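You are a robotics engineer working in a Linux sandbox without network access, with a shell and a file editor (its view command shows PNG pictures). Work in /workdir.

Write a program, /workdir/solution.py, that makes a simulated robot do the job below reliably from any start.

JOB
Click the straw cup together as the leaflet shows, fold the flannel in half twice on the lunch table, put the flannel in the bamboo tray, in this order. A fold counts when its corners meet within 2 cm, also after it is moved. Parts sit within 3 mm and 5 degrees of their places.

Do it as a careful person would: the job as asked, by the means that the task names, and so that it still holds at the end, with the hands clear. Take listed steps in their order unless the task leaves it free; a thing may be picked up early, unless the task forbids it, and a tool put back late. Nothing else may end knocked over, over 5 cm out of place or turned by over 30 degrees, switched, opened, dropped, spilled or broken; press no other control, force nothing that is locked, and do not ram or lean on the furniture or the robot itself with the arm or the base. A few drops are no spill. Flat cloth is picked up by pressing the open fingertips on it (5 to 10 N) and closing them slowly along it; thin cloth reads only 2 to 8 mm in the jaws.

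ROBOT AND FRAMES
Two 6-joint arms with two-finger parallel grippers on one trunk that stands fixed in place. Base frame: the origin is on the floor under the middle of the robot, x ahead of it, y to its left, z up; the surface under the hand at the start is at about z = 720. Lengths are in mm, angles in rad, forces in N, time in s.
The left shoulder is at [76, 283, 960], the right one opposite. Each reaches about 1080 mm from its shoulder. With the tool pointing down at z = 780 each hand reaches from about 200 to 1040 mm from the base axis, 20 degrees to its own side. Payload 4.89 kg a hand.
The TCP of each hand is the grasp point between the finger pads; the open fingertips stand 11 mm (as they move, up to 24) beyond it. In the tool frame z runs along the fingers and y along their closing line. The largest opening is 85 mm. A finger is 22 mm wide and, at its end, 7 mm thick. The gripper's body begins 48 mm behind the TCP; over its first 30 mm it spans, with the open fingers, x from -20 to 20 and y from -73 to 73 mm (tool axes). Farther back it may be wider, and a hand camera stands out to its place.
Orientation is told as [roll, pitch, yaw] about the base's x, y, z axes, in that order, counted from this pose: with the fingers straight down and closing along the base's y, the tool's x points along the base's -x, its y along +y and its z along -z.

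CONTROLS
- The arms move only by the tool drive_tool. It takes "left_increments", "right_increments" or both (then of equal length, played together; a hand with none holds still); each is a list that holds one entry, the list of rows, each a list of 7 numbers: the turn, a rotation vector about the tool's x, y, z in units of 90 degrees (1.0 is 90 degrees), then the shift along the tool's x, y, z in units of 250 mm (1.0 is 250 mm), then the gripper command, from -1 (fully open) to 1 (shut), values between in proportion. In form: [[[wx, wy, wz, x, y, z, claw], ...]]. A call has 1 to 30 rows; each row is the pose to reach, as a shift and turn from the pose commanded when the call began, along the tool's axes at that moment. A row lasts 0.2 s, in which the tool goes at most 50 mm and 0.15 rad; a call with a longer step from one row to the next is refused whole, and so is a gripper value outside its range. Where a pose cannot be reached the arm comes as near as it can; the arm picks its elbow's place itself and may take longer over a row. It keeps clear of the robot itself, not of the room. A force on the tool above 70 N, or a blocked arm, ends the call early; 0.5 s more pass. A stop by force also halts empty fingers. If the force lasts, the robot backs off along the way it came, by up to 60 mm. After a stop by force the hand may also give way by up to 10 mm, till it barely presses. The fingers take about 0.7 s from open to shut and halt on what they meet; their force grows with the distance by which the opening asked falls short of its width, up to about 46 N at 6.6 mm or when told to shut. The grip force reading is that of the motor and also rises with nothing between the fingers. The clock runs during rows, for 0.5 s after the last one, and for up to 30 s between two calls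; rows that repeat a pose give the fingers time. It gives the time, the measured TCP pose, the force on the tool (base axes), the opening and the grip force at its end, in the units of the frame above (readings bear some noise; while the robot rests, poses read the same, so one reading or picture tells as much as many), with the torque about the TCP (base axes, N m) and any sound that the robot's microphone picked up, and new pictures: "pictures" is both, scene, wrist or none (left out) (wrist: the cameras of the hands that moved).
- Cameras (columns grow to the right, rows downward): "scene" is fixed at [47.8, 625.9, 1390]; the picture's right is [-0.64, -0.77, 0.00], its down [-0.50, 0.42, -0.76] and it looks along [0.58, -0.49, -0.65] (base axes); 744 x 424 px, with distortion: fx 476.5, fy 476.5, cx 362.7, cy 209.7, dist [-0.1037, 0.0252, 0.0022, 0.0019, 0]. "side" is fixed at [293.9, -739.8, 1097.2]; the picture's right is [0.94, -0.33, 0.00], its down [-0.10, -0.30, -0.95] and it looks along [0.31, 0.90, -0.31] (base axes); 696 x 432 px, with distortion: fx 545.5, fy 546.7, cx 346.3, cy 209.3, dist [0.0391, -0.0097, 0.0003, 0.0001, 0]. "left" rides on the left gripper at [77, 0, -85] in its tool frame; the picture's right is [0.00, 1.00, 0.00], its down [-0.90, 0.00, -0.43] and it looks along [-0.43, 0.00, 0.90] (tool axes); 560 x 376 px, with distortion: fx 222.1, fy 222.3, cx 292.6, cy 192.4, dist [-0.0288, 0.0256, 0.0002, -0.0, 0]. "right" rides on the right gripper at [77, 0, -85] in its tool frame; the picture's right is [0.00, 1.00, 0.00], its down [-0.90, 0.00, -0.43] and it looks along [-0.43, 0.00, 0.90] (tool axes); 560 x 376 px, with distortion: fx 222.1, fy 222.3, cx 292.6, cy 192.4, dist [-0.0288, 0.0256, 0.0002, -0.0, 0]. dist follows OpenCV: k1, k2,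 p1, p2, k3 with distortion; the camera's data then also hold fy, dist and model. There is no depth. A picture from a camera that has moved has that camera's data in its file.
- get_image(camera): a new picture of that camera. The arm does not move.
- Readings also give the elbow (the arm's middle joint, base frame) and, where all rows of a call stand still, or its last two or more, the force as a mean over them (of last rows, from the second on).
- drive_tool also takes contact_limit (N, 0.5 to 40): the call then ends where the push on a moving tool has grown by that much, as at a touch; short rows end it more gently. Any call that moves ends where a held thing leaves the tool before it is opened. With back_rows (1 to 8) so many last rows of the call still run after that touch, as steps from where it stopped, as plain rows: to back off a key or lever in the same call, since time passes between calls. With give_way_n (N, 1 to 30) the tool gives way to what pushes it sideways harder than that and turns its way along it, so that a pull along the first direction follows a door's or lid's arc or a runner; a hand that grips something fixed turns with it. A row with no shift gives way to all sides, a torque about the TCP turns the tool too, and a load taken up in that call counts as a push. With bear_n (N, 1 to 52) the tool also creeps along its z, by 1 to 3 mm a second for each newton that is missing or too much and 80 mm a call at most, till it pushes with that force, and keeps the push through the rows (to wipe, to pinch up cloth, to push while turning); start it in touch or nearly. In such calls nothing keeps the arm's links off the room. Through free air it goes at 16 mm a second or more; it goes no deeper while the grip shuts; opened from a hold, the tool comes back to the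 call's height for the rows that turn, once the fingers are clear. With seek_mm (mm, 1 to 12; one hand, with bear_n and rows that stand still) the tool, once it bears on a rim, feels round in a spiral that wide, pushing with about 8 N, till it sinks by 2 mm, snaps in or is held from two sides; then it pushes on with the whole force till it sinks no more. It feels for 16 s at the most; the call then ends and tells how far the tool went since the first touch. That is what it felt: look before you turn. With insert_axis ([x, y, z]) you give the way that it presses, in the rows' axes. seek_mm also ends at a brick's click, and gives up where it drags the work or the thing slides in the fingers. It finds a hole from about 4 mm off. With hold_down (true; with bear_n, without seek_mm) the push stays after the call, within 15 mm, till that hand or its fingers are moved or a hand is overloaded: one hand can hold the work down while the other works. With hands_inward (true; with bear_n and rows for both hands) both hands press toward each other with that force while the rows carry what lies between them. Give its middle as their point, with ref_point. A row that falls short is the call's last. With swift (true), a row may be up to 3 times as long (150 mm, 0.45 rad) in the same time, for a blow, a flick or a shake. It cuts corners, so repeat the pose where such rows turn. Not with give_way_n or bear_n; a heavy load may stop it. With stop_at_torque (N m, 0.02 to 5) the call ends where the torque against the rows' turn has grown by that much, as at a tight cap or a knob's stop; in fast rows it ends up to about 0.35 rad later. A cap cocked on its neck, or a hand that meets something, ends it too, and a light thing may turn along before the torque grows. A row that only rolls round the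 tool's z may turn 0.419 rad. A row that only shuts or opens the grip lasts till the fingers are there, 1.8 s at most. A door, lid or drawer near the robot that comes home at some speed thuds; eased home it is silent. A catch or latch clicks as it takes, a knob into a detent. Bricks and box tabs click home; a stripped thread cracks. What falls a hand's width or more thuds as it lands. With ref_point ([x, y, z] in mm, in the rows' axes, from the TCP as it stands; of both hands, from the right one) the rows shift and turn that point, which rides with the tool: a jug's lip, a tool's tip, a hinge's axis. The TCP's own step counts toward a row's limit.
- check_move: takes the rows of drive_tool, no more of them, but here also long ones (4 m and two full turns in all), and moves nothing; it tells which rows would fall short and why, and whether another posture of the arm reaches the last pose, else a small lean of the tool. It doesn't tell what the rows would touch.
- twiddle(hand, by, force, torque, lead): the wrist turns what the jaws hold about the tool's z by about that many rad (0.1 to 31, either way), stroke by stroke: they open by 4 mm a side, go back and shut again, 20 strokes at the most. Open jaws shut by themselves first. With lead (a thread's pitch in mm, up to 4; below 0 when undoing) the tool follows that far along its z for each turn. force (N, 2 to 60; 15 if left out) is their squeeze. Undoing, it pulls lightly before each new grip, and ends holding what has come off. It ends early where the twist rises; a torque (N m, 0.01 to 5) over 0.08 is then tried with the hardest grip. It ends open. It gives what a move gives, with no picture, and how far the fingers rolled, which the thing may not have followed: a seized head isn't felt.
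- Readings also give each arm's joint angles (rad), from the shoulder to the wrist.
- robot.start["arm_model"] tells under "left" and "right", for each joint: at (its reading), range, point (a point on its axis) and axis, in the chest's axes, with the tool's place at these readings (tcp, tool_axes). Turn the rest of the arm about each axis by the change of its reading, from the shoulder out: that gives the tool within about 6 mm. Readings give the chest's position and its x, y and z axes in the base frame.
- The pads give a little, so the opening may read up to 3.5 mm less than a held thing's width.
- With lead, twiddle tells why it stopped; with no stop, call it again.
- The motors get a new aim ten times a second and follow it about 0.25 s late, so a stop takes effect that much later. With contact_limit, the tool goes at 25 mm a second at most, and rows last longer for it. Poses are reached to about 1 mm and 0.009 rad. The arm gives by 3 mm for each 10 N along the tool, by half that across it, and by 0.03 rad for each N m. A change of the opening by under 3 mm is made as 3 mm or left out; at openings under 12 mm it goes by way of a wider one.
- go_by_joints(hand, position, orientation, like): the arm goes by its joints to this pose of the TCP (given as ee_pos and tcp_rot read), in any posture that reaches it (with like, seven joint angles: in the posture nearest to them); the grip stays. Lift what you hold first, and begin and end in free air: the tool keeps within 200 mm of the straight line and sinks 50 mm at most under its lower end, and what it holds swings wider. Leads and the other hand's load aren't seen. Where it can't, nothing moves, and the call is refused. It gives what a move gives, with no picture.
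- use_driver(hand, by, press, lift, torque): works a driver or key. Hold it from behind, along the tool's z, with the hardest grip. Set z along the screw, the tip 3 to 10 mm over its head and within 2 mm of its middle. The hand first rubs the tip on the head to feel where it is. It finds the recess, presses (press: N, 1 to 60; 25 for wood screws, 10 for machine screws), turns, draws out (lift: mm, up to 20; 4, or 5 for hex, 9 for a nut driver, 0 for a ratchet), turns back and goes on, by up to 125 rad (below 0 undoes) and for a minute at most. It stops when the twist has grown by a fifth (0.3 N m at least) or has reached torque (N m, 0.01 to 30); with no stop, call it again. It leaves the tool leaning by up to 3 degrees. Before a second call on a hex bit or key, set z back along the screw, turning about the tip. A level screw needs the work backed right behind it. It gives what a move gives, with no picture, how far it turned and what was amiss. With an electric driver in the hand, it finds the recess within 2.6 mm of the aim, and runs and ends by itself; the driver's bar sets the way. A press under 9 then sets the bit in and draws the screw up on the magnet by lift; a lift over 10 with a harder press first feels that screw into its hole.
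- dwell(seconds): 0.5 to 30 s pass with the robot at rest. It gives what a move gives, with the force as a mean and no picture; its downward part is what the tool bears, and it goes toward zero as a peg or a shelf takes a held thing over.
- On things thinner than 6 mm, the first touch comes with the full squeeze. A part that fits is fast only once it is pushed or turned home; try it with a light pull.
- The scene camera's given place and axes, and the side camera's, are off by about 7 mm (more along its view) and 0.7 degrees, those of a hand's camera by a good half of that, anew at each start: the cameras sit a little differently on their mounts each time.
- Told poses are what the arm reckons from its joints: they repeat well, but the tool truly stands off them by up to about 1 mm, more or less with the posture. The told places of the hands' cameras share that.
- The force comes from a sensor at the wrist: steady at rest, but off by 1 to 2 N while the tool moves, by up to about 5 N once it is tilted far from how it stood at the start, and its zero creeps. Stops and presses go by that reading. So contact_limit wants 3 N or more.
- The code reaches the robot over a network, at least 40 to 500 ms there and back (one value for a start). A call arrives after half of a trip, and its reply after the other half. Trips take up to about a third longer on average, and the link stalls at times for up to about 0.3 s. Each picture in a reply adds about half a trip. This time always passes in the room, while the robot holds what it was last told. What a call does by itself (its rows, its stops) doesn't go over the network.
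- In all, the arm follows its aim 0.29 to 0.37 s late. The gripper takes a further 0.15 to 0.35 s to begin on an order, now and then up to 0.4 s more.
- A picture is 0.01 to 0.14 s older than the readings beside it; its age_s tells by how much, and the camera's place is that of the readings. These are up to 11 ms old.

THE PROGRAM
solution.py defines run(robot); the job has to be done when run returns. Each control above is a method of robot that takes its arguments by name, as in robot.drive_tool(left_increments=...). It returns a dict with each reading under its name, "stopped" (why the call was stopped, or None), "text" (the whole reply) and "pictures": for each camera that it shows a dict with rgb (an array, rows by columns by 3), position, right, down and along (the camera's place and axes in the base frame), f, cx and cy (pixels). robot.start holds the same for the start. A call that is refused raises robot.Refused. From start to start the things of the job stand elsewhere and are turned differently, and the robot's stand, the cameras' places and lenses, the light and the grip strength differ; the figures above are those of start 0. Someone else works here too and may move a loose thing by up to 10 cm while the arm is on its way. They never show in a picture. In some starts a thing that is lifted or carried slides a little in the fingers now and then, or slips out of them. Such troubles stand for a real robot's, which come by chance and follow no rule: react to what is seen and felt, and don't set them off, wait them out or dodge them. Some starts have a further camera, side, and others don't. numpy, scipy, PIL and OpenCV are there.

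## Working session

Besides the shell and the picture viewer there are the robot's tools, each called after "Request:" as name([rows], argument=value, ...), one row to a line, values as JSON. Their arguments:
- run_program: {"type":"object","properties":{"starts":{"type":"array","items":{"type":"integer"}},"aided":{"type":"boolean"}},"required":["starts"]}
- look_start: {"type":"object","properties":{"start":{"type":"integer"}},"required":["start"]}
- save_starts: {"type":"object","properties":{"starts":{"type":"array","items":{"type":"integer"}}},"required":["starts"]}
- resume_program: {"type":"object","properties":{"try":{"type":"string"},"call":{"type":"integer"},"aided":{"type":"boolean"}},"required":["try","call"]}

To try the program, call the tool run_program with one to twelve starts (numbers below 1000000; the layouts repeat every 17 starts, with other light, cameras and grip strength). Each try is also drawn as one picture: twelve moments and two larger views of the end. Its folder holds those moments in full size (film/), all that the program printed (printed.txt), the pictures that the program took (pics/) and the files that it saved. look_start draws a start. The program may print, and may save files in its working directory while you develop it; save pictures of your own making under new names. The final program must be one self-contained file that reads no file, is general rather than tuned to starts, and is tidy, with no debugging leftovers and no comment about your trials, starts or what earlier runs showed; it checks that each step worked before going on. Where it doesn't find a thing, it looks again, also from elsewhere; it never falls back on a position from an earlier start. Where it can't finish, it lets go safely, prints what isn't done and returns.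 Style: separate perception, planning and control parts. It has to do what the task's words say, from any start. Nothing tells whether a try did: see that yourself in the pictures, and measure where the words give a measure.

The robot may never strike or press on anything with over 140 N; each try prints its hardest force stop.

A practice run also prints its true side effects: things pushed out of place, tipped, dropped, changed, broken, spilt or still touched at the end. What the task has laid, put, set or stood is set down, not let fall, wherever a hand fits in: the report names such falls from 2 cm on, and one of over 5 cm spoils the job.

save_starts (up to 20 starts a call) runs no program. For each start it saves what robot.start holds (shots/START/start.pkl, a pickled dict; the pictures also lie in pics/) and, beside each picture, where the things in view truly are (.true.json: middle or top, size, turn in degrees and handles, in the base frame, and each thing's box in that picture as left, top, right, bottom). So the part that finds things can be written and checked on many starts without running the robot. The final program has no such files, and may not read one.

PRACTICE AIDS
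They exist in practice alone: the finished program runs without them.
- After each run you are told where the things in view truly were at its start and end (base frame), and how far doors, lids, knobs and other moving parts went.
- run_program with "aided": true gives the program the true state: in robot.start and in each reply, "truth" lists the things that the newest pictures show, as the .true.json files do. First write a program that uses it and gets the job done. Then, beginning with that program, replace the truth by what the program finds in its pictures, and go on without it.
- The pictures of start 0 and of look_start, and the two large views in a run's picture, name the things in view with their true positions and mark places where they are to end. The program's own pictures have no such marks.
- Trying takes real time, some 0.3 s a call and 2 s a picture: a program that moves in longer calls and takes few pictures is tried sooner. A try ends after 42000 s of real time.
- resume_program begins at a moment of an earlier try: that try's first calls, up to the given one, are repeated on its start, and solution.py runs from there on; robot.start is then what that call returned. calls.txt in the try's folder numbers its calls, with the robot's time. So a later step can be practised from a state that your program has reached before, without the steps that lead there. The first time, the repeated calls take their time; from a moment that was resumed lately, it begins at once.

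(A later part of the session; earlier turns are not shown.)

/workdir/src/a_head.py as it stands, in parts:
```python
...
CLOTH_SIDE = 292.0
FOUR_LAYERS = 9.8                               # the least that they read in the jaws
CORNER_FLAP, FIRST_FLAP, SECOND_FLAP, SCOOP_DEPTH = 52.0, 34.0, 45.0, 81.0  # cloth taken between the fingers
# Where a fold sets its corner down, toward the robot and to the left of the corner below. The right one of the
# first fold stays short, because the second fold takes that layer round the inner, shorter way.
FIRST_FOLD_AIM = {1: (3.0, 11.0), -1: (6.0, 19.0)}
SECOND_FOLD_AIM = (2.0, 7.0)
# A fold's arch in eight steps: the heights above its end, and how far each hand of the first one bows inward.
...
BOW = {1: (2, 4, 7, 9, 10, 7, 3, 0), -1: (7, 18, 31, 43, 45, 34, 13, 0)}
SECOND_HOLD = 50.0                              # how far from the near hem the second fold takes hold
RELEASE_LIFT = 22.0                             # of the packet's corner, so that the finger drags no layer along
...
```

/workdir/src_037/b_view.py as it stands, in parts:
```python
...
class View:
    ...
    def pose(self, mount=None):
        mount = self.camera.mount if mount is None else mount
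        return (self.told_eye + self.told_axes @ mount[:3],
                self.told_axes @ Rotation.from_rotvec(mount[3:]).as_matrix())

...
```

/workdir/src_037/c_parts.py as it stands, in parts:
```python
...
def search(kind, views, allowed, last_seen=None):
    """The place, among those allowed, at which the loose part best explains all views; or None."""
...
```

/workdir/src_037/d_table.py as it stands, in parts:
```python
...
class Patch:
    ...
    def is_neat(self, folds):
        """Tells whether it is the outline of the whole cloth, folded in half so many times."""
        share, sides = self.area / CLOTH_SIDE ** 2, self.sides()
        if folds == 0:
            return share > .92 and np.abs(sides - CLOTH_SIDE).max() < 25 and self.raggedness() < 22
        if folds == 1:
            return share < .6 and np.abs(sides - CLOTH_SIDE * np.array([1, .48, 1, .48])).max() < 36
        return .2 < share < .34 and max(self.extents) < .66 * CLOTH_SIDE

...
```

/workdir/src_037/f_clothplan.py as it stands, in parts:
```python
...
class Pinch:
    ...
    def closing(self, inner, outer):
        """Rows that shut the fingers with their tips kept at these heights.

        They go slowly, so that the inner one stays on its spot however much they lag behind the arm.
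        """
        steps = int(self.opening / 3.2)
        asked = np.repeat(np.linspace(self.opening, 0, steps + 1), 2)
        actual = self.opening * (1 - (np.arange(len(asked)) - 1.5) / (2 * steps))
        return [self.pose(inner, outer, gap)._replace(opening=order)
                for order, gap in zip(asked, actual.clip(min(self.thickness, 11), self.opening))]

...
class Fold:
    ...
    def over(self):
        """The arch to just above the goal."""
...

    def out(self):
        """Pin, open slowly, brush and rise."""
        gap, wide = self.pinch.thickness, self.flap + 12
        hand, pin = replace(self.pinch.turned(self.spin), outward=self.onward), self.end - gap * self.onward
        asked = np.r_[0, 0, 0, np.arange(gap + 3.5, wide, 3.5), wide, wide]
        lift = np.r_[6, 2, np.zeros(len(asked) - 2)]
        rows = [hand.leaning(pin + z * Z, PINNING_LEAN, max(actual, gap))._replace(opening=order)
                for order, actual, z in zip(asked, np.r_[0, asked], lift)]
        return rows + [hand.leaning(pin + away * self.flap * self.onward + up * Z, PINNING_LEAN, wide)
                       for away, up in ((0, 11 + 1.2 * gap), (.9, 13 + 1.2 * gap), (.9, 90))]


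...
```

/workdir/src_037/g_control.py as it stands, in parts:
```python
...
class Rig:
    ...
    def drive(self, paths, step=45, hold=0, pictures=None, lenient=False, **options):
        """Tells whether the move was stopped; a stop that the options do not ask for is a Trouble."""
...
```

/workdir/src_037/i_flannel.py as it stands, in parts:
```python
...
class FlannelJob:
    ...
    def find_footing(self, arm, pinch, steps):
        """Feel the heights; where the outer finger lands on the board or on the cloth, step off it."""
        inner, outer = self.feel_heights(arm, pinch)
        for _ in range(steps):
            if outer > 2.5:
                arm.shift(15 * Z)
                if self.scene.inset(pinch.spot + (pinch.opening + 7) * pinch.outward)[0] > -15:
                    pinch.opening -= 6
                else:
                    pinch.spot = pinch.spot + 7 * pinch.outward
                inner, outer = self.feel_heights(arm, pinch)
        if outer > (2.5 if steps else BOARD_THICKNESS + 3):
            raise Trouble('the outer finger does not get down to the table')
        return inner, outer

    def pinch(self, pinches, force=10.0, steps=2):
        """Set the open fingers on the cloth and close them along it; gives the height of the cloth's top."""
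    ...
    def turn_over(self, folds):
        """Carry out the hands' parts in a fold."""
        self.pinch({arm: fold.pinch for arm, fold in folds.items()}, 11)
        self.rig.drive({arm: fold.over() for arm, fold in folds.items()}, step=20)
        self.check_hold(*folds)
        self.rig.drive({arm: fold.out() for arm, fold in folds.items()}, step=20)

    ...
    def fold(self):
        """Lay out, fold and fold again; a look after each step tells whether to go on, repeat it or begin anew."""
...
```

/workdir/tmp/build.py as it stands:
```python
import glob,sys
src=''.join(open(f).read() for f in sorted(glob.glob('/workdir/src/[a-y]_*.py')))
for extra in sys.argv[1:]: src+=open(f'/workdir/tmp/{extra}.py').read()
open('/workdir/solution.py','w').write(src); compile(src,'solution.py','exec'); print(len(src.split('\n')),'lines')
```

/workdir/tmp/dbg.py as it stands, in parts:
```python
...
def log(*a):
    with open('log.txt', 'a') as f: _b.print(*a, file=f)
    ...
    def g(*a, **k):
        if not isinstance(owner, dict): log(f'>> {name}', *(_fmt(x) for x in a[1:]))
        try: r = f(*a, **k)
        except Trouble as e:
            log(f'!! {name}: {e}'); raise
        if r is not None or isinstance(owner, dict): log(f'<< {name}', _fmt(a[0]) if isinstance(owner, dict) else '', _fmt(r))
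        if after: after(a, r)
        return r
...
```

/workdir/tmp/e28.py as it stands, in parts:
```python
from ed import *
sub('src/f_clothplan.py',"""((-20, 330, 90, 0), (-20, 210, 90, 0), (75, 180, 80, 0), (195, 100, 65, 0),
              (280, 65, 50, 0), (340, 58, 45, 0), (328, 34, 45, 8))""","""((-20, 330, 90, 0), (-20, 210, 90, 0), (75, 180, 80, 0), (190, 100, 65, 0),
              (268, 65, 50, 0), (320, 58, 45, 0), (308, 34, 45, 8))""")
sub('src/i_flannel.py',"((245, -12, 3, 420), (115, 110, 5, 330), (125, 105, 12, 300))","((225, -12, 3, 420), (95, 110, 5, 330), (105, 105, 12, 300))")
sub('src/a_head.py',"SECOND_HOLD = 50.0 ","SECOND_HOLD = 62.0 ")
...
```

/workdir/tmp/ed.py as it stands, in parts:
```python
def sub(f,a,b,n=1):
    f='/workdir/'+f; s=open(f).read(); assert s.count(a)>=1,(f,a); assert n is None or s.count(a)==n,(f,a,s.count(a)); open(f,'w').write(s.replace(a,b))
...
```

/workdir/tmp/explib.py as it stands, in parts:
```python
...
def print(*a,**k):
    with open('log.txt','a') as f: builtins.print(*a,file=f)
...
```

```bash
cd /workdir; cat src/g_control.py; cat tmp/dbg.py tmp/nocup.py; cat tmp/fs2.py
```

```text
# ---------------------------------------------------------------------------
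# Control
# ---------------------------------------------------------------------------

class Arm:
    """One arm: its readings, the pose last commanded, and its simple moves."""

    def __init__(self, rig, side):
        self.rig, self.side, self.camera = rig, side, Camera()
        self.base = at(rig.robot.start['arm_model'][side]['point'][0], 0)
        self.aim = Way(self.tcp, self.tool_axes, WIDE_OPEN)

    def reading(self, name):
        return np.array(self.rig.readings[f'{self.side}_{name}'], float)

    @property
    def tcp(self):
        return self.reading('ee_pos') - self.rig.table_height * Z

    @property
    def tool_axes(self):
        return Rotation.from_euler('xyz', self.reading('tcp_rot')).as_matrix() @ pointing_down(0)

    @property
    def gap(self):
        return float(self.reading('finger_gap'))

    @property
    def force(self):
        return self.reading('contact_force')

    @property
    def laden(self):
        return self.gap > 1.5 and self.reading('grip_force') > 4

    @property
    def yaw(self):
        return attitude(self.aim.axes, heading(self.aim.place - self.base))[1]

    def take_pose_as_aim(self):
        self.aim = Way(self.tcp, self.tool_axes, self.aim.opening)

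    def row(self, way):
        turning = Rotation.from_matrix(self.aim.axes.T @ way.axes).as_rotvec() / (np.pi / 2)
        shift = (way.place - self.aim.place) @ self.aim.axes / 250
        return [float(v) for v in (*turning, *shift, np.clip(1 - 2 * way.opening / WIDE_OPEN, -1, 1))]

    def between(self, start, end, count):
        """Poses from one to another, turning the way that the wrist's last joint allows."""
        (lean, yaw), (last_lean, last_yaw) = (attitude(w.axes, heading(w.place - self.base)) for w in (start, end))
        return [Way(start.place + t * (end.place - start.place),
                    Rotation.from_rotvec(lean + t * (last_lean - lean)).as_matrix()
                    @ pointing_down(yaw + t * (last_yaw - yaw)), end.opening)
                for t in np.arange(1, count + 1) / count]

    def rows_needed(self, start, end, step):
        axes = [start.axes] + [way.axes for way in self.between(start, end, 6)]
        turning = 6 * max(Rotation.from_matrix(a.T @ b).magnitude() for a, b in zip(axes, axes[1:]))
        return max(1, int(np.ceil(max(np.linalg.norm(end.place - start.place) / step, turning / .135))))

    def can_reach(self, *ways):
        rows, start = [], self.aim
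        for way in ways:
            way = way._replace(opening=self.aim.opening)
            rows += [self.row(w) for w in self.between(start, way, 4)]
            start = way
        return 'short' not in self.rig.robot.check_move(**{f'{self.side}_increments': [rows]})['text']

    def go(self, *ways, **options):
        return self.rig.drive({self: ways}, **options)

    def look(self, *ways, **options):
        """Move, come to rest and take a picture."""
        self.go(*(ways or [Way()]), hold=2, pictures='wrist', **options)
        return View(self.rig.pictures[self.side], self.camera, self.rig.table_height,
                    self.tcp, self.tool_axes, self.gap)

    def risen(self, level):
        return within_reach(self.aim._replace(place=at(self.aim.place, max(level, self.aim.place[2]))), self.base)

    def over_to(self, way, level=TRAVEL_LEVEL):
        """The ways that rise to a level, cross, and come down to a pose, or as near to it as the arm reaches."""
        level = max(level, min(self.aim.place[2], way.place[2]))
        above = way._replace(place=at(way.place, max(level, way.place[2])))
        return [self.risen(level), within_reach(above, self.base), within_reach(way, self.base)]

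    def shift(self, by, **options):
        return self.go(Way(self.aim.place + by), **options)

    def touch(self, place, force, step=4):
        """Move toward a place; tells whether something was met on the way."""
        return self.go(Way(place), step=step, contact_limit=force)

    def centre(self, point, target):
        """Bring a point of the tool frame exactly above a target."""
        for _ in range(3):
            error = (target - self.tcp - self.tool_axes @ point) * [1, 1, 0]
            if np.linalg.norm(error) < .25:
                break
            self.shift(error, hold=1)

    def press(self, force, resting, until):
        """Push down, by steps, till the force has grown this much or a condition holds; then ease off."""
        start = self.tcp[2]
        for share in (.5, .8, 1, 1, 1):
            missing = share * force - (self.force[2] - resting)
            if until() or start - self.tcp[2] > 9 or (share == 1 and missing < 2):
                break
            self.shift(-GIVE * abs(self.aim.axes[2, 2]).clip(.5) * max(missing, 2) * Z, step=3, hold=1)
        for _ in range(3):
            if self.force[2] - resting > 4:
                self.shift(GIVE * (self.force[2] - resting) * Z)

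    def tap_for_hole(self, rim):
        """Set a long part down at ever more places around, where dragging its tip would only swing it.

        rim is the hand's level when the tip meets the rim.
        """
        middle = self.aim.place
        around = [radius * towards(angle) for radius, count in ((1.8, 6), (3.6, 12)) for angle in np.arange(count) * 360 / count]
        for offset in [0 * X] + around:
            self.go(Way(at(self.aim.place, rim + 4)), Way(at(middle + offset, rim + 4)), hold=1)
            if not self.touch(at(middle + offset, rim - 10), 3.5, step=1.5):
                return

    def feel_for_hole(self):
        self.go(Way(), hold=2, bear_n=12, seek_mm=4, insert_axis=[float(v) for v in -Z @ self.aim.axes])
        self.shift(Z * GIVE * max(self.force[2], 0))
        self.take_pose_as_aim()

    def let_go(self):
        """Set down whatever the fingers hold, open them and rise."""
        if self.aim.opening == WIDE_OPEN and self.tcp[2] > TRAVEL_LEVEL:
            return
        self.take_pose_as_aim()
        if self.laden:
            self.go(Way(at(self.aim.place, 28)), step=4, contact_limit=5, lenient=True)
        self.go(Way(opening=min(self.gap + 24, WIDE_OPEN)), hold=2, lenient=True)
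        self.go(self.risen(TRAVEL_LEVEL), step=25, lenient=True)


class Rig:
    """The robot: plays ways as rows, for one arm or both together."""

    def __init__(self, robot):
        self.robot, self.readings, self.pictures = robot, robot.start, {}
        self.table_height, self.clicks = TABLE_HEIGHT, 0
        self.left, self.right = Arm(self, 'left'), Arm(self, 'right')

    def set_table_level(self, z):
        self.table_height += z
        for arm in (self.left, self.right):
            arm.aim = arm.aim._replace(place=arm.aim.place - z * Z)

    def drive(self, paths, step=45, hold=0, pictures=None, lenient=False, **options):
        """Tells whether the move was stopped; a stop that the options do not ask for is a Trouble."""
        poses = {arm: [arm.aim] for arm in paths}
        for ways in zip(*paths.values()):
            ends = {arm: Way(*(old if new is None else new for old, new in zip(poses[arm][-1], way)))
                    for arm, way in zip(paths, ways)}
            count = max(arm.rows_needed(poses[arm][-1], ends[arm], step) for arm in paths)
            for arm in paths:
                poses[arm] += arm.between(poses[arm][-1], ends[arm], count)
        poses = {arm: rows[1:] + rows[-1:] * hold for arm, rows in poses.items()}
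        while any(poses.values()):
            count = min(self._rows_for_a_call(arm, rows) for arm, rows in poses.items())
            wanted = {'pictures': pictures} if pictures and all(len(rows) == count for rows in poses.values()) else {}
            stopped = self._play({arm: rows[:count] for arm, rows in poses.items()}, lenient, **options, **wanted)
            loosened = re.search(r'row (\d+).*left the tool', str(stopped))
            if loosened:        # whether the hold is lost is told by the opening, after the move
                return self.drive({arm: rows[max(int(loosened[1]) - 1, 0):] for arm, rows in poses.items()},
                                  step, 0, pictures, lenient, **options)
            if stopped and not (options or lenient):
                raise Trouble(f'a move was stopped: {stopped}')
            if stopped:
                return True
            poses = {arm: rows[count:] for arm, rows in poses.items()}
        return False

    @staticmethod
    def _rows_for_a_call(arm, rows):
        turned = [Rotation.from_matrix(arm.aim.axes.T @ way.axes).magnitude() for way in rows[:30]]
        return next((i for i, angle in enumerate(turned) if angle > 2.9), len(turned))

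    def _play(self, poses, lenient, **options):
        rows = {f'{arm.side}_increments': [[arm.row(way) for way in ways]] for arm, ways in poses.items()}
        try:
            reply = self.robot.drive_tool(**rows, **options)
        except self.robot.Refused as refusal:
            raise Trouble(f'a move was refused: {refusal}') from refusal
        self.readings, self.pictures = reply, reply.get('pictures', {})
        self.clicks += any(sound in str(reply.get('heard', '')) for sound in ('snap', 'click'))
        for arm, ways in poses.items():
            arm.aim = ways[-1]
        short = [arm for arm in poses if f'{arm.side} hand out of reach' in reply['text']]
        for arm in poses:
            adrift = np.linalg.norm(arm.force) < 2.5 and np.linalg.norm(arm.tcp - arm.aim.place) > 2
            if reply['stopped'] or short or adrift:
                arm.take_pose_as_aim()
        if short and not lenient:
            raise Trouble(f'the {short[0].side} hand does not reach')
        return reply['stopped'] or bool(short)


def persist(rig, step, tries, recover=None):
    """Run a step till it ends without a Trouble; after each one the hands let go, and recover prepares the next try."""
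    for attempt in range(tries):
        try:
            if attempt and recover:
                recover()
            return step()
        except Trouble:
            for arm in (rig.left, rig.right):
                arm.let_go()
            if attempt == tries - 1:
                raise




# ======== debugging tail ========
import time as _time, builtins as _b, traceback as _tb
np.set_printoptions(precision=1, suppress=True, linewidth=250)
_T = {}; _T0 = _time.time(); _RIG = []
_TN = dict(holder='holder', liner='liner', band='band', lid='lid', straw='blue', mouthpiece='mouth', cover='green')
def log(*a):
    with open('log.txt', 'a') as f: _b.print(*a, file=f)
def _truth(n):
    return next((t for k, t in _T.items() if n in k), None)
def _l(v, d=1): return np.round(np.asarray(v, float), d).tolist()
def _fmt(x):
    if isinstance(x, Kind): return x.name
    if isinstance(x, Body):
        t = _truth(_TN[x.kind.name]); s = f'{x.kind.name} mid {_l(x.middle)} ax {_l(x.axis, 3)}'
        if t and np.linalg.norm(x.foot) > 250:
            s += f" ERR {_l(x.point(36 if x.kind is HOLDER else x.kind.height / 2) - np.array(t['centre']) + 720 * Z)} tilt {x.tilt:.0f}/{t['tilt']}"
        return s
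    if isinstance(x, Way): return f'Way({_l(x.place)} yaw {attitude(x.axes, 0)[1]:.0f} lean {angle_between(-Z, x.axes[:, 2]):.0f})'
    if isinstance(x, Patch): return f'Patch(whole {x.whole} area {x.area / 292 ** 2:.3f} c {_l(x.centre[:2], 0)} hd {x.heading:.1f} sides {_l(x.sides(), 0)} rag {x.raggedness():.0f} corners {_l(x.corners()[:, :2], 0)} tips {_l([x.outermost(towards(x.heading + a), 6)[:2] for a in (135, -135, -45, 45)])})'
    if isinstance(x, Rectangle): return f'Rect({_l(x.centre)} {x.heading})'
    if isinstance(x, Tip): return f'Tip({_l(x.place[:2], 0)} {heading(x.inward):.0f} f{x.fault:.0f})'
    if isinstance(x, (tuple, list)): return '(' + ', '.join(_fmt(y) for y in x) + ')'
    if isinstance(x, np.ndarray): return str(_l(x))
    if isinstance(x, float): return f'{x:.2f}'
    if isinstance(x, Arm): return x.side
    if isinstance(x, (int, bool, str, type(None), np.bool_)): return str(x)
    return '.'
def _cloth(tag):
    t = _truth('flannel')
    if t:
        C = np.array(t['own_corners']); log(f'   CLOTH {tag}', _l(C - 720 * Z, 0), 'open', t['lies_open'], 'top', t['top_z'] - 720, 'c', t['centre'][:2], 'max', round(max(distance(a, b) for a in C for b in C)))
def _trace(owner, name, after=None):
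    f = owner[name] if isinstance(owner, dict) else getattr(owner, name)
    def g(*a, **k):
        if not isinstance(owner, dict): log(f'>> {name}', *(_fmt(x) for x in a[1:]))
        try: r = f(*a, **k)
        except Trouble as e:
            log(f'!! {name}: {e}'); raise
        if r is not None or isinstance(owner, dict): log(f'<< {name}', _fmt(a[0]) if isinstance(owner, dict) else '', _fmt(r))
        if after: after(a, r)
        return r
    if isinstance(owner, dict): owner[name] = g
    else: setattr(owner, name, g)
_play = Rig._play
def _play2(s, poses, lenient, **o):
    r = _play(s, poses, lenient, **o); R = s.readings
    for t in R.get('truth', []): _T[t['name']] = t
    extra = ' | '.join(l for l in R['text'].split('\n') if not any(k in l.split(':')[0] for k in ('time_s', 'ee_pos', 'tcp_rot', 'contact_force', 'mean force', 'ft_torque', 'finger_gap', 'grip_force', 'joint angles', 'elbow', 'joints allow', 'chest', 'stops so far', 'stopped')))
    for a, w in poses.items():
        log(f"   {R['time_s']} {a.side[0]} n{len(w)} {_l(w[-1].place)} > {_l(a.tcp)} y{a.yaw:.0f} l{angle_between(-Z, a.tool_axes[:, 2]):.0f} F{_l(a.force)} g{a.gap}/{R[a.side + '_grip_force']}", *o.values(), str(r or '')[:75], extra)
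    return r
Rig._play = _play2
def _parts(a, r):
    for n, k in _TN.items():
        t = _truth(k)
        if t: log('   TRUE', n, _l(np.array(t['centre']) - 720 * Z, 0), t['yaw'], t['tilt'], _l(np.array(t['foot_top_z']) - 720, 0))
def _one(a, r):
    k = a[1].kind if isinstance(a[1], Body) else a[1]; arm = a[0].arm
    if isinstance(r, Body): log('   HELD', _fmt(r.carried(arm.tcp, arm.tool_axes)))
    else: log('   SEEN', _fmt(a[0].scene.bodies[k]))
def _surveyed(a, r):
    s = a[0].scene; t = _truth('lunch'); log('   EDGE', s.edge, t and s.edge - t['top'][0], 'board', _fmt(s.board), _truth('board') and _truth('board')['centre'], 'mount', _l(a[0].arm.camera.mount * [1, 1, 1, 57, 57, 57], 2), 'table', a[0].rig.table_height)
    for b in s.bodies.values(): log('   SEEN', _fmt(b))
_ag = agreement
def _ag2(b, views, lowest=None):
    import sys
    r = _ag(b, views, lowest)
    if sys._getframe(1).f_code.co_name in ('sight_cup', 'is_still_there'): log(f'   AGREE {r:.2f}', _fmt(b))
    return r
agreement = _ag2
for _n in ('search', 'search_seated', 'find_flannel', 'find_rectangle'): _trace(globals(), _n)
_trace(Lookout, 'survey', _surveyed); _trace(Lookout, 'take_stock', _surveyed); _trace(CupJob, 'bring_over_cup', _one); _trace(CupJob, 'assemble', _parts); _trace(Lookout, 'sight_cup', _one); _trace(CupJob, 'aim_straw', _one)
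for _n in ('look_closely', 'search_widely'): _trace(Lookout, _n)
for _n in ('reach_for', 'move_holder', 'pick_up', 'lower_into_cup', 'press_from_above', 'add', 'take_back', 'lay_aside'): _trace(CupJob, _n)
for _n in ('let_go', 'feel_for_hole', 'tap_for_hole', 'press'): _trace(Arm, _n)
_trace(FlannelJob, 'observe', lambda a, r: _cloth('seen'))
for _n in ('corners_to_lift', 'lay_out', 'keep_to_the_strip', 'lies_neatly', 'slide', 'carry_to_tray', 'fold_once', 'fold_again', 'put_in_tray', 'feel_heights', 'pinch'): _trace(FlannelJob, _n)
_trace(FlannelJob, 'find_tray', lambda a, r: log('   TRUE tray', _truth('bamboo') and (_truth('bamboo')['centre'], _truth('bamboo')['yaw'] % 90)))
_run = run
def run(robot):
    for t in robot.start.get('truth', []): _T[t['name']] = t
    try: _MAIN(robot)
    except Exception: log(_tb.format_exc()); raise
    finally: log('REAL', round(_time.time() - _T0))
_MAIN = _run


_HOLD = [[649,-45],[673,-20],[623,-55],[764,-62],[733,-114],[703,-32],[713,-18],[690,-163],[749,29],[707,-201],[752,-77],[714,-121],[682,9],[603,-72],[623,-136],[709,-54]]
def _layout():
    c = _truth('holder')['centre'][:2]; d = [distance(c, h) for h in _HOLD]
    return int(np.argmin(d)) if min(d) < 5 else 16
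class _Cap(BaseException): pass
_play3 = Rig._play
def _play4(s, *a, **k):
    if s.readings['time_s'] > _CAP: log('!! CAP'); raise _Cap()
    return _play3(s, *a, **k)
Rig._play = _play4
_CAP = 480
def _MAIN(robot):
    if not _T:
        globals()['_CAP'] = 1e9; return _run(robot)
    CupJob.assemble = lambda s: None
    _variant(_layout())
    try: _run(robot)
    except _Cap: pass
import sys,glob,re,numpy as np
for d in sorted(glob.glob(f'/workdir/runs/{sys.argv[1]}_start*')):
    L=open(d+'/log.txt').read().split('SIDEVIEW')[0].split('\n'); out=[]; stage=None; prev=''; var=''
    for l in L:
        if l.startswith('VAR'): var=re.sub(r"[{}' ]|FIRST_FOLD_|CORNER_","",l[4:])
        m=re.match(r'>> (spread|lay_out|fold_once|tuck_in|fold_again|put_in_tray)',l)
        if l.startswith('>> pinch') and stage=='tuck_in': m=[0,'fold_again']
        elif l.startswith('>> fold_again') and '>> tuck_in' in L: m=None
        if l.startswith('>> slide') and stage=='fold_once': out.append('SLIDE')
        if m: stage=m[1].replace('lay_out','spread'); out.append('\n   '+stage[:6]+':'); first=True
        if not stage: continue
        if l.startswith('<< feel'): out.append('f'+'/'.join(f'{float(x):.0f}' for x in re.findall(r'-?\d+\.\d+',l)))
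        if l.startswith('<< pinch'): out.append('g'+re.search(r' g([\d.]+)/',prev)[1])
        if l.startswith('!! ') and not l.startswith('!! pinch'): out.append('!!'+l.split(':')[-1][-22:])
        if re.match(r'   [\d.]+ [lr] n',l): prev=l
        if l.startswith('<< observe'): obs=l
        if l.startswith('   CLOTH seen'):
            C=np.array(eval(re.search(r'\[\[.*?\]\]',l)[0])); top=re.search(r'top ([\d.]+)',l)[1]; op=re.search(r'open ([\d.]+)',l)[1]
            sides=re.search(r'sides (\[.*?\]) rag (\d+)',obs); s=str([int(x) for x in eval(sides[1])]).replace(' ','')+'r'+sides[2]
            if stage=='spread':
                c0=C.mean(0); idx=[int(np.argmax((C-c0)@d)) for d in ([1,1,0],[1,-1,0],[-1,-1,0],[-1,1,0])]
                if int(sys.argv[1])<23: idx=idx[::-1]
            else: C=C[idx]
            if stage=='spread' or float(op)>.8: out.append(f'({op} y{C[:,1].mean():.0f} t{top[:-2]}'+(f' {s}' if float(op)>.8 else '')+')')
            elif stage in('fold_once','tuck_in'): out.append(f'z{C[0,2]:.0f},{C[1,2]:.0f} g{C[3,0]-C[0,0]:.0f},{C[2,0]-C[1,0]:.0f} s{C[0,1]-C[3,1]:.0f},{C[1,1]-C[2,1]:.0f} t{top[:-2]} {s}')
            elif stage=='put_in_tray' and first and int(sys.argv[1])<24: first=False
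            else:
                c=np.array(eval(re.search(r' c (\[.*?\])',l)[1])); n=C[:,:2].mean(0)-c; a=np.arctan2(n[1],n[0])-np.radians(135)
                D=(C[[0,1,2],:2]-C[3,:2])@np.array([[np.cos(a),-np.sin(a)],[np.sin(a),np.cos(a)]])*[-1,1]
                out.append(f"MAX {l.split('max ')[1]} {str(D.round().astype(int).tolist()).replace(' ','')} z{str(C[[3,0,1,2],2].astype(int).tolist()).replace(' ','')} t{top[:-2]} {s}")
    print(d.split('/')[-1],var,' '.join(out))
```

```bash
cd /workdir; ls runs | tail -50 | tr '\n' ' '; cat > tmp/g1.py <<'E'
import sys,glob,re,numpy as np
for b in sys.argv[1:]:
  for d in sorted(glob.glob(f'/workdir/runs/{b}_start*')):
    L=open(d+'/log.txt').read().split('SIDEVIEW')[0].split('\n'); on=False; out=[]; last={}
    for l in L:
        if l.startswith('>> fold_once'): on=True; out.append('|')
        if not on: continue
        m=re.match(r'   [\d.]+ ([lr]) n(\d+).* g([\d.]+)/([\d.]+)',l)
        if m: last[m[1]]=f'{m[3]}/{float(m[4]):.0f}'
        if l.startswith('<< feel'): out.append('f'+'/'.join(f'{float(x):.1f}' for x in re.findall(r'-?\d+\.\d+',l)))
        if l.startswith('<< pinch'): out.append(f"L{last['l']} R{last['r']}")
        if l.startswith('<< observe'): obs=l
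        if l.startswith('   CLOTH seen') and out[-1][0]=='L':
            C=np.array(eval(re.search(r'\[\[.*?\]\]',l)[0])); o=np.argsort(-C[:,1]); a=C[o[:2]]; b_=C[o[2:]]
            a=a[np.argsort(a[:,2])]; b_=b_[np.argsort(b_[:,2])]
            out.append(f'L{(a[1]-a[0]).astype(int).tolist()} R{(b_[1]-b_[0]).astype(int).tolist()}'+re.search(r'sides (\[.*?\])',obs)[1]); on=False
    print(d.split('/')[-1],' '.join(out))
E
python3 tmp/g1.py 037 038 039
```

```text
035_start270 035_start271 036_start272 036_start273 036_start274 036_start275 036_start277 036_start278 036_start283 036_start284 036_start285 036_start286 036_start287 036_start288 037_start289 037_start290 037_start291 037_start292 037_start294 037_start295 037_start300 037_start301 037_start302 037_start303 037_start304 037_start305 038_start306 038_start307 038_start308 038_start309 038_start311 038_start312 038_start317 038_start318 038_start319 038_start320 038_start321 038_start322 039_start323 039_start324 039_start325 039_start326 039_start328 039_start329 039_start334 039_start335 039_start336 039_start337 039_start338 039_start339 037_start289 | f4.0/-0.1 f4.8/-0.5 L2.3/43 R3.6/6 L[3, 11, 13] R[-5, 38, 8][318.0, 147.0, 299.0, 148.0]
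037_start290 | f4.5/-0.6 f5.2/0.5 L3.6/6 R2.8/23 L[7, 7, 14] R[-2, 36, 14][300.0, 142.0, 295.0, 145.0]
037_start291 | f5.2/0.5 f4.8/-0.0 L3.3/40 R2.2/43 L[8, 2, 20] R[-6, 30, 11][300.0, 146.0, 302.0, 146.0]
037_start292 | f4.2/-0.8 f5.0/-0.3 L4.0/4 R4.0/4 L[-2, -1, 14] R[-7, 31, 8][291.0, 144.0, 298.0, 144.0]
037_start294 | f3.6/-1.0 f4.3/-0.6 L3.3/38 R4.1/4 L[10, 3, 22] R[-2, 31, 11][302.0, 143.0, 298.0, 147.0]
037_start295 | f4.5/-0.2 f4.7/-0.3 L2.9/40 R2.9/19 L[6, 6, 14] R[-1, 30, 10][304.0, 146.0, 299.0, 144.0]
037_start300 | f4.3/-0.2 f5.5/0.3 L3.6/4 R2.9/29 L[0, -3, 11] R[-4, 30, 10][290.0, 145.0, 300.0, 144.0]
037_start301 | f5.0/0.4 f4.3/-0.4 L4.6/7 R3.4/5 L[6, 2, 20] R[-6, 28, 9][306.0, 147.0, 304.0, 148.0]
037_start302 | f4.5/-0.4 f4.8/-0.2 L2.9/34 R4.0/4 L[-2, 2, 10] R[-5, 28, 8][294.0, 143.0, 299.0, 146.0]
037_start303 | f3.9/-1.0 f4.3/-0.4 L2.3/47 R2.3/47 L[1, 0, 12] R[-1, 35, 8][299.0, 144.0, 303.0, 148.0]
037_start304 | f4.8/-0.5 f4.7/-0.3 L2.8/39 R2.8/39 L[3, 5, 13] R[-1, 31, 15][299.0, 138.0, 296.0, 146.0]
037_start305 | f5.2/0.3 f5.2/-0.1 L2.9/41 R2.4/40 L[2, 2, 15] R[-1, 32, 15][299.0, 145.0, 297.0, 144.0]
038_start306 | f4.7/-0.3 f4.7/-0.4 L2.7/32 R4.2/6 L[-2, 0, 11] R[-10, 26, 7][298.0, 150.0, 298.0, 142.0]
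038_start307 | f4.7/-0.2 f4.3/-0.7 L2.3/47 R3.5/7 L[1, 7, 14] R[-1, 36, 16][300.0, 144.0, 294.0, 144.0]
038_start308 | f4.7/-0.2 f4.8/-0.6 L4.9/5 R2.3/38 L[2, -6, 18] R[-6, 33, 8][292.0, 142.0, 299.0, 145.0]
038_start309 | f5.3/0.6 f5.0/-0.1 L2.4/46 R3.2/10 L[5, 9, 14] R[2, 45, 12][299.0, 137.0, 294.0, 144.0]
038_start311 | f3.5/-1.3 f5.0/-0.2 L3.5/35 R4.0/4 L[4, -2, 21] R[1, 28, 13][294.0, 142.0, 291.0, 141.0]
038_start312 | f5.0/0.1 f4.5/-0.6 L4.0/5 R3.6/7 L[0, 1, 13] R[-3, 28, 11][293.0, 141.0, 296.0, 145.0]
038_start317 | f4.7/-0.4 f4.2/-1.1 L3.5/6 R3.9/5 L[-1, 0, 12] R[-10, 34, 8][296.0, 144.0, 301.0, 145.0]
038_start318 | f4.0/2.4 f3.9/-1.0 L3.7/5 R2.3/32 L[-79, -10, 1] R[-27, 37, 7][284.0, 135.0, 302.0, 168.0]
038_start319 | f4.2/-0.6 f4.8/-0.4 L4.4/37 R2.8/37 L[0, 2, 8] R[-6, 35, 9][295.0, 141.0, 295.0, 142.0]
038_start320 | f4.7/-0.3 f4.5/-0.6 L4.8/5 R2.4/38 L[4, -4, 22] R[-6, 39, 8][291.0, 142.0, 299.0, 145.0]
038_start321 | f4.5/-0.1 f4.5/-0.1
038_start322 | f3.0/-1.5 f4.7/-0.5 L2.7/35 R3.1/15 L[1, 4, 13] R[-8, 35, 17][304.0, 148.0, 305.0, 148.0]
039_start323 | f4.5/-0.3 f5.0/-0.0 L4.0/4 R2.8/42 L[-1, 1, 13] R[-8, 31, 14][291.0, 141.0, 297.0, 143.0]
039_start324 | f4.2/-0.4 f4.3/-0.7 L2.9/35 R2.9/35 L[-1, 0, 10] R[10, 13, 10][282.0, 143.0, 297.0, 141.0]
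039_start325 | f3.8/-1.1 f4.7/-0.0 L3.1/45 R3.6/5 L[6, -4, 22] R[-3, 32, 11][296.0, 145.0, 299.0, 145.0]
039_start326 | f5.5/0.2 f5.5/0.4 L3.6/7 R2.4/40 L[1, -3, 14] R[4, 12, 8][290.0, 139.0, 295.0, 145.0]
039_start328 | f4.5/-0.1 f4.5/-0.7 L3.4/35 R3.4/5 L[2, 5, 20] R[0, 34, 10][297.0, 138.0, 288.0, 139.0]
039_start329 | f4.3/-0.5 f4.5/-0.5 L4.5/42 R4.0/8 L[8, 7, 10] R[5, 8, 13][298.0, 141.0, 289.0, 143.0]
039_start334 | f4.8/-0.2 f5.0/-0.3 L2.4/37 R2.4/37 L[-2, -4, 11] R[-4, 24, 9][288.0, 144.0, 299.0, 143.0]
039_start335 | f4.8/-0.1 f5.0/-0.2 L3.8/9 R3.8/6 L[3, -1, 19] R[13, 14, 17][302.0, 149.0, 299.0, 144.0]
039_start336 | f5.0/-0.0 f4.8/-0.4 L2.9/16 R2.4/36 L[-3, -4, 11] R[-6, 30, 9][289.0, 144.0, 303.0, 146.0]
039_start337 | f4.8/-0.4 f5.0/-0.1 L3.5/6 R4.0/6 L[2, -6, 13] R[11, 40, 11][296.0, 150.0, 296.0, 141.0]
039_start338 | f4.5/-0.5 f5.0/-0.2 L3.1/16 R3.6/4 L[-5, -4, 12] R[1, 34, 19][302.0, 149.0, 304.0, 147.0]
039_start339 | f4.2/-0.2 f5.0/0.1 L2.8/29 R2.8/30 L[4, 9, 14] R[10, 16, 7][310.0, 148.0, 295.0, 146.0]
```

```bash
cd /workdir; for s in 037_start292 038_start309 039_start337 037_start303; do echo $s; awk '/>> fold_once/{f=1} f&&/<< feel/{n++} f&&n>=2{print} /<< observe/&&f{exit}' runs/$s/log.txt | cut -c1-170 | head -14; done
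```

```text
037_start292
<< feel_heights  (4.95, -0.31)
   175.0 l n30 [773.7, 157.5, 23.6] > [775.1, 158.1, 26.2] y-45 l7 F[0.5, 0.5, 5.1] g4.0/4.5 wrist  
   175.0 r n30 [796.5, -96.8, 24.4] > [797.3, -97.3, 26.9] y44 l7 F[1.6, 0.0, 4.7] g4.4/5.1 wrist  
   CLOTH peek [[502.0, 163.0, 3.0], [525.0, -128.0, 4.0], [797.0, -94.0, 8.0], [775.0, 157.0, 21.0]] open 0.98 top 21.0 c [659.0, 22.0] max 391
   176.4 l n2 [773.7, 157.5, 23.6] > [775.1, 158.1, 26.2] y-45 l7 F[0.6, 0.0, 5.0] g4.0/4.5 wrist  
   176.4 r n2 [796.5, -96.8, 24.4] > [797.3, -97.3, 26.9] y44 l7 F[1.6, 0.1, 4.8] g4.4/4.7 wrist  
   CLOTH peek [[502.0, 163.0, 3.0], [525.0, -128.0, 4.0], [797.0, -94.0, 8.0], [775.0, 157.0, 21.0]] open 0.98 top 21.0 c [659.0, 22.0] max 391
   177.8 l n2 [773.7, 157.5, 38.6] > [773.7, 157.4, 38.3] y-45 l7 F[-0.6, -1.0, -0.9] g4.0/4.1 wrist  
   177.8 r n2 [796.5, -96.8, 39.4] > [796.4, -96.0, 39.2] y44 l7 F[0.6, 0.5, 0.0] g4.0/4.4 wrist  
   CLOTH peek [[502.0, 163.0, 3.0], [525.0, -128.0, 4.0], [796.0, -93.0, 21.0], [774.0, 156.0, 33.0]] open 0.98 top 33.0 c [659.0, 22.0] max 390
<< pinch  4.95
   180.2 l n7 [699.2, 147.7, 97.3] > [699.3, 147.3, 97.7] y-78 l9 F[0.1, -0.8, -0.2] g4.0/4.0 wrist  
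   180.2 r n7 [719.8, -61.4, 97.3] > [719.3, -61.2, 97.5] y77 l9 F[0.6, 0.4, 0.0] g3.6/3.2 wrist  
   CLOTH peek [[502.0, 163.0, 3.0], [525.0, -128.0, 4.0], [717.0, -59.0, 79.0], [698.0, 146.0, 92.0]] open 0.72 top 92.0 c [639.0, 24.0] max 324
038_start309
<< feel_heights  (4.95, -0.11)
   171.3 l n30 [783.8, 138.2, 24.8] > [783.2, 137.7, 27.6] y-46 l7 F[-1.0, -0.4, 4.9] g2.4/45.4 wrist  
   171.3 r n30 [800.6, -117.7, 24.4] > [800.7, -117.3, 26.9] y41 l7 F[-2.0, 0.0, 6.4] g3.6/10.5 wrist  
   CLOTH peek [[514.0, 153.0, 3.0], [528.0, -138.0, 4.0], [799.0, -116.0, 9.0], [785.0, 135.0, 23.0]] open 0.97 top 23.0 c [666.0, 8.0] max 392
   172.6 l n2 [783.8, 138.2, 24.8] > [783.2, 137.7, 27.6] y-46 l7 F[-1.5, -0.7, 5.1] g2.4/46.0 wrist  
   172.6 r n2 [800.6, -117.7, 24.4] > [800.7, -117.3, 26.9] y41 l7 F[-1.9, -0.2, 6.3] g3.6/10.9 wrist  
   CLOTH peek [[514.0, 153.0, 3.0], [528.0, -138.0, 4.0], [799.0, -116.0, 9.0], [785.0, 135.0, 23.0]] open 0.97 top 23.0 c [666.0, 8.0] max 392
   173.8 l n2 [783.8, 138.2, 39.8] > [783.4, 138.9, 39.7] y-46 l7 F[-0.2, 0.3, -0.1] g2.4/45.5 wrist  
   173.8 r n2 [800.6, -117.7, 39.4] > [800.6, -117.5, 39.2] y41 l7 F[-0.3, 0.2, -0.1] g3.2/9.8 wrist  
   CLOTH peek [[514.0, 153.0, 3.0], [528.0, -138.0, 4.0], [799.0, -116.0, 21.0], [785.0, 136.0, 35.0]] open 0.97 top 35.0 c [666.0, 7.0] max 392
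<< pinch  5.35
   176.1 l n7 [708.2, 130.5, 97.3] > [708.2, 131.3, 97.2] y-80 l9 F[-0.1, 0.4, -0.6] g2.4/45.3 wrist  
   176.1 r n7 [723.0, -79.1, 97.3] > [723.3, -79.6, 96.7] y75 l9 F[0.2, 0.1, 0.4] g3.2/9.3 wrist  
   CLOTH peek [[514.0, 153.0, 3.0], [528.0, -138.0, 4.0], [721.0, -79.0, 79.0], [708.0, 127.0, 92.0]] open 0.78 top 92.0 c [652.0, 11.0] max 320
039_start337
<< feel_heights  (5.05, -0.11)
   196.8 l n30 [682.0, 97.0, 24.2] > [682.3, 97.6, 26.7] y-46 l7 F[1.3, 1.9, 3.8] g4.0/5.3 wrist  
   196.8 r n30 [686.5, -161.2, 24.5] > [687.5, -161.4, 27.3] y44 l7 F[1.4, -1.6, 5.8] g4.0/6.4 wrist  
   CLOTH peek [[408.0, 113.0, 3.0], [418.0, -180.0, 4.0], [686.0, -158.0, 5.0], [683.0, 95.0, 17.0]] open 0.97 top 17.0 c [558.0, -34.0] max 388
   198.4 l n2 [682.0, 97.0, 24.2] > [682.3, 97.6, 26.7] y-46 l7 F[1.2, 1.8, 3.8] g4.0/5.5 wrist  
   198.4 r n2 [686.5, -161.2, 24.5] > [687.5, -161.4, 27.3] y44 l7 F[1.6, -1.9, 5.9] g4.0/6.3 wrist  
   CLOTH peek [[408.0, 113.0, 3.0], [418.0, -180.0, 4.0], [686.0, -158.0, 5.0], [683.0, 95.0, 17.0]] open 0.97 top 17.0 c [558.0, -34.0] max 388
   199.9 l n2 [682.0, 97.0, 39.2] > [681.7, 97.9, 39.3] y-46 l7 F[0.3, 0.6, -0.3] g3.5/5.6 wrist  
   199.9 r n2 [686.5, -161.2, 39.5] > [686.3, -161.2, 39.7] y44 l7 F[0.5, -0.3, -0.5] g4.0/5.9 wrist  
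   CLOTH peek [[408.0, 113.0, 3.0], [418.0, -180.0, 4.0], [685.0, -158.0, 18.0], [682.0, 95.0, 30.0]] open 0.97 top 30.0 c [558.0, -34.0] max 388
<< pinch  5.05
   202.4 l n7 [605.3, 89.4, 97.3] > [605.5, 89.9, 97.9] y-80 l9 F[0.8, -0.1, -1.0] g3.5/5.2 wrist  
   202.4 r n7 [615.0, -140.5, 97.3] > [615.0, -140.3, 97.7] y78 l9 F[0.1, 0.0, 0.3] g3.5/5.5 wrist  
   CLOTH peek [[408.0, 113.0, 3.0], [418.0, -180.0, 4.0], [611.0, -137.0, 76.0], [604.0, 87.0, 88.0]] open 0.74 top 88.0 c [541.0, -33.0] max 325
037_start303
<< feel_heights  (4.35, -0.41)
   173.3 l n30 [703.7, 77.9, 23.3] > [705.3, 78.2, 26.1] y-48 l7 F[1.3, -0.1, 5.3] g2.7/27.7 wrist  
   173.3 r n30 [712.5, -179.9, 23.8] > [713.4, -179.5, 26.4] y40 l7 F[-0.7, 0.9, 6.6] g2.7/46.4 wrist  
   CLOTH peek [[432.0, 98.0, 3.0], [439.0, -194.0, 4.0], [712.0, -178.0, 8.0], [712.0, 70.0, 19.0]] open 0.99 top 19.0 c [581.0, -51.0] max 393
   174.5 l n2 [703.7, 77.9, 23.3] > [705.3, 78.2, 26.1] y-48 l7 F[1.4, 0.1, 5.2] g2.7/28.4 wrist  
   174.5 r n2 [712.5, -179.9, 23.8] > [713.4, -179.5, 26.4] y40 l7 F[-0.5, 0.9, 6.7] g2.7/46.3 wrist  
   CLOTH peek [[432.0, 98.0, 3.0], [439.0, -194.0, 4.0], [712.0, -178.0, 8.0], [712.0, 70.0, 19.0]] open 0.99 top 19.0 c [581.0, -51.0] max 393
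   176.5 l n2 [703.7, 77.9, 38.3] > [703.8, 78.1, 38.0] y-48 l7 F[0.5, 0.1, -0.7] g2.3/47.2 wrist  
   176.5 r n2 [712.5, -179.9, 38.8] > [712.8, -180.1, 38.8] y40 l7 F[-0.9, -0.5, 0.6] g2.3/47.1 wrist  
   CLOTH peek [[432.0, 98.0, 3.0], [439.0, -194.0, 4.0], [711.0, -178.0, 20.0], [710.0, 70.0, 31.0]] open 0.99 top 31.0 c [581.0, -52.0] max 392
<< pinch  4.35
   178.7 l n7 [628.1, 72.7, 97.3] > [628.3, 72.9, 97.2] y-82 l9 F[1.4, 0.7, -0.6] g2.3/46.7 wrist  
   178.7 r n7 [635.8, -140.2, 97.3] > [636.3, -140.5, 98.0] y74 l9 F[-1.1, -0.5, 1.1] g2.3/47.1 wrist  
   CLOTH peek [[432.0, 98.0, 3.0], [439.0, -194.0, 4.0], [633.0, -140.0, 80.0], [629.0, 64.0, 90.0]] open 0.8 top 90.0 c [567.0, -47.0] max 320
```

```bash
cd /workdir; cp -r src src_039; cat tmp/ed.py; cd tmp; cat > e40.py <<'E'
from ed import *
sub('a_head','52.0, 34.0, 45.0, 81.0','52.0, 34.0, 52.0, 81.0')
sub('a_head','{1: (3.0, 11.0), -1: (6.0, 19.0)}','{1: (3.0, 10.0), -1: (6.0, 19.0)}')
sub('a_head','SECOND_FOLD_AIM = (2.0, 7.0)','SECOND_FOLD_AIM = (0.0, 12.0)')
sub('a_head','SECOND_HOLD = 50.0','SECOND_HOLD = 30.0')
sub('f_clothplan','''        steps = int(self.opening / 3.2)
        asked = np.repeat(np.linspace(self.opening, 0, steps + 1), 2)
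''','''        steps = int(self.opening / 3.2)
        asked = np.repeat(np.linspace(self.opening, 0, steps + 1), 2)
        asked[-4:] = 0      # a last short step would be left out
''')
sub('f_clothplan','''    def out(self):
        """Pin, open slowly''','''    def back(self):
        """The arch the other way, to where it began."""
        return self.over()[-2::-1] + [self.pinch.pose(15, 15, self.pinch.thickness)]

    def out(self):
        """Pin, open slowly''')
sub('i_flannel','''        self.check_hold(*folds)
        self.rig.drive({arm: fold.out()''','''        if not self.hold(*folds):
            self.rig.drive({arm: fold.back() for arm, fold in folds.items()}, step=20)
        self.check_hold(*folds)
        self.rig.drive({arm: fold.out()''')
sub('i_flannel','''    @staticmethod
    def check_hold(*arms):
        if min(arm.gap for arm in arms) < .6:
''','''    @staticmethod
    def hold(*arms):
        return min(arm.gap for arm in arms) > .6

    def check_hold(self, *arms):
        if not self.hold(*arms):
''')
sub('i_flannel','            if outer > 2.5:','            if outer > 1.7:')
sub('d_table','''            return share < .6 and np.abs(sides - CLOTH_SIDE * np.array([1, .48, 1, .48])).max() < 36''','''            return share < .6 and np.all(np.abs(sides - CLOTH_SIDE * np.array([1.02, .49] * 2)) < [32, 19] * 2)''')
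E
python3 e40.py; cd ..; cat > tmp/var.py <<'E'

_CAP = 800
def _variant(k):
    log('VAR', k)
E
python3 tmp/build.py dbg && python3 tmp/mock.py 3 | tail -3; python3 tmp/build.py dbg nocup var
```

```text
def sub(f,a,b,n=1):
    f='/workdir/'+f; s=open(f).read(); assert s.count(a)>=1,(f,a); assert n is None or s.count(a)==n,(f,a,s.count(a)); open(f,'w').write(s.replace(a,b))
def cut(f,a,b,new):
    f='/workdir/'+f; s=open(f).read(); i=s.index(a); j=s.index(b,i+1) if b else len(s); open(f,'w').write(s[:i]+new+s[j:])
2100 lines
3 time 566 calls 212 pics 54 {'holder': [545.0, -478.0, 7.0], 'mouthpiece': [545.0, -478.0, 120.0], 'cover': [545.0, -478.0, 90.0]}
2124 lines
Traceback (most recent call last):
  File "/workdir/tmp/e40.py", line 2, in <module>
    sub('a_head','52.0, 34.0, 45.0, 81.0','52.0, 34.0, 52.0, 81.0')
    ~~~^^^^^^^^^^^^^^^^^^^^^^^^^^^^^^^^^^^^^^^^^^^^^^^^^^^^^^^^^^^^
  File "/workdir/tmp/ed.py", line 2, in sub
    f='/workdir/'+f; s=open(f).read(); assert s.count(a)>=1,(f,a); assert n is None or s.count(a)==n,(f,a,s.count(a)); open(f,'w').write(s.replace(a,b))
                       ~~~~^^^
FileNotFoundError: [Errno 2] No such file or directory: '/workdir/a_head'
```

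```bash
cd /workdir/tmp; sed -i "s/sub('\([a-j]_[a-z]*\)'/sub('src\/\1.py'/" e40.py; python3 e40.py; cd ..; python3 tmp/build.py dbg && python3 tmp/mock.py 3 | tail -3; python3 tmp/build.py dbg nocup var
```

```text
2110 lines
3 time 567 calls 212 pics 54 {'holder': [545.0, -478.0, 7.0], 'mouthpiece': [545.0, -478.0, 120.0], 'cover': [545.0, -478.0, 90.0]}
2134 lines
```

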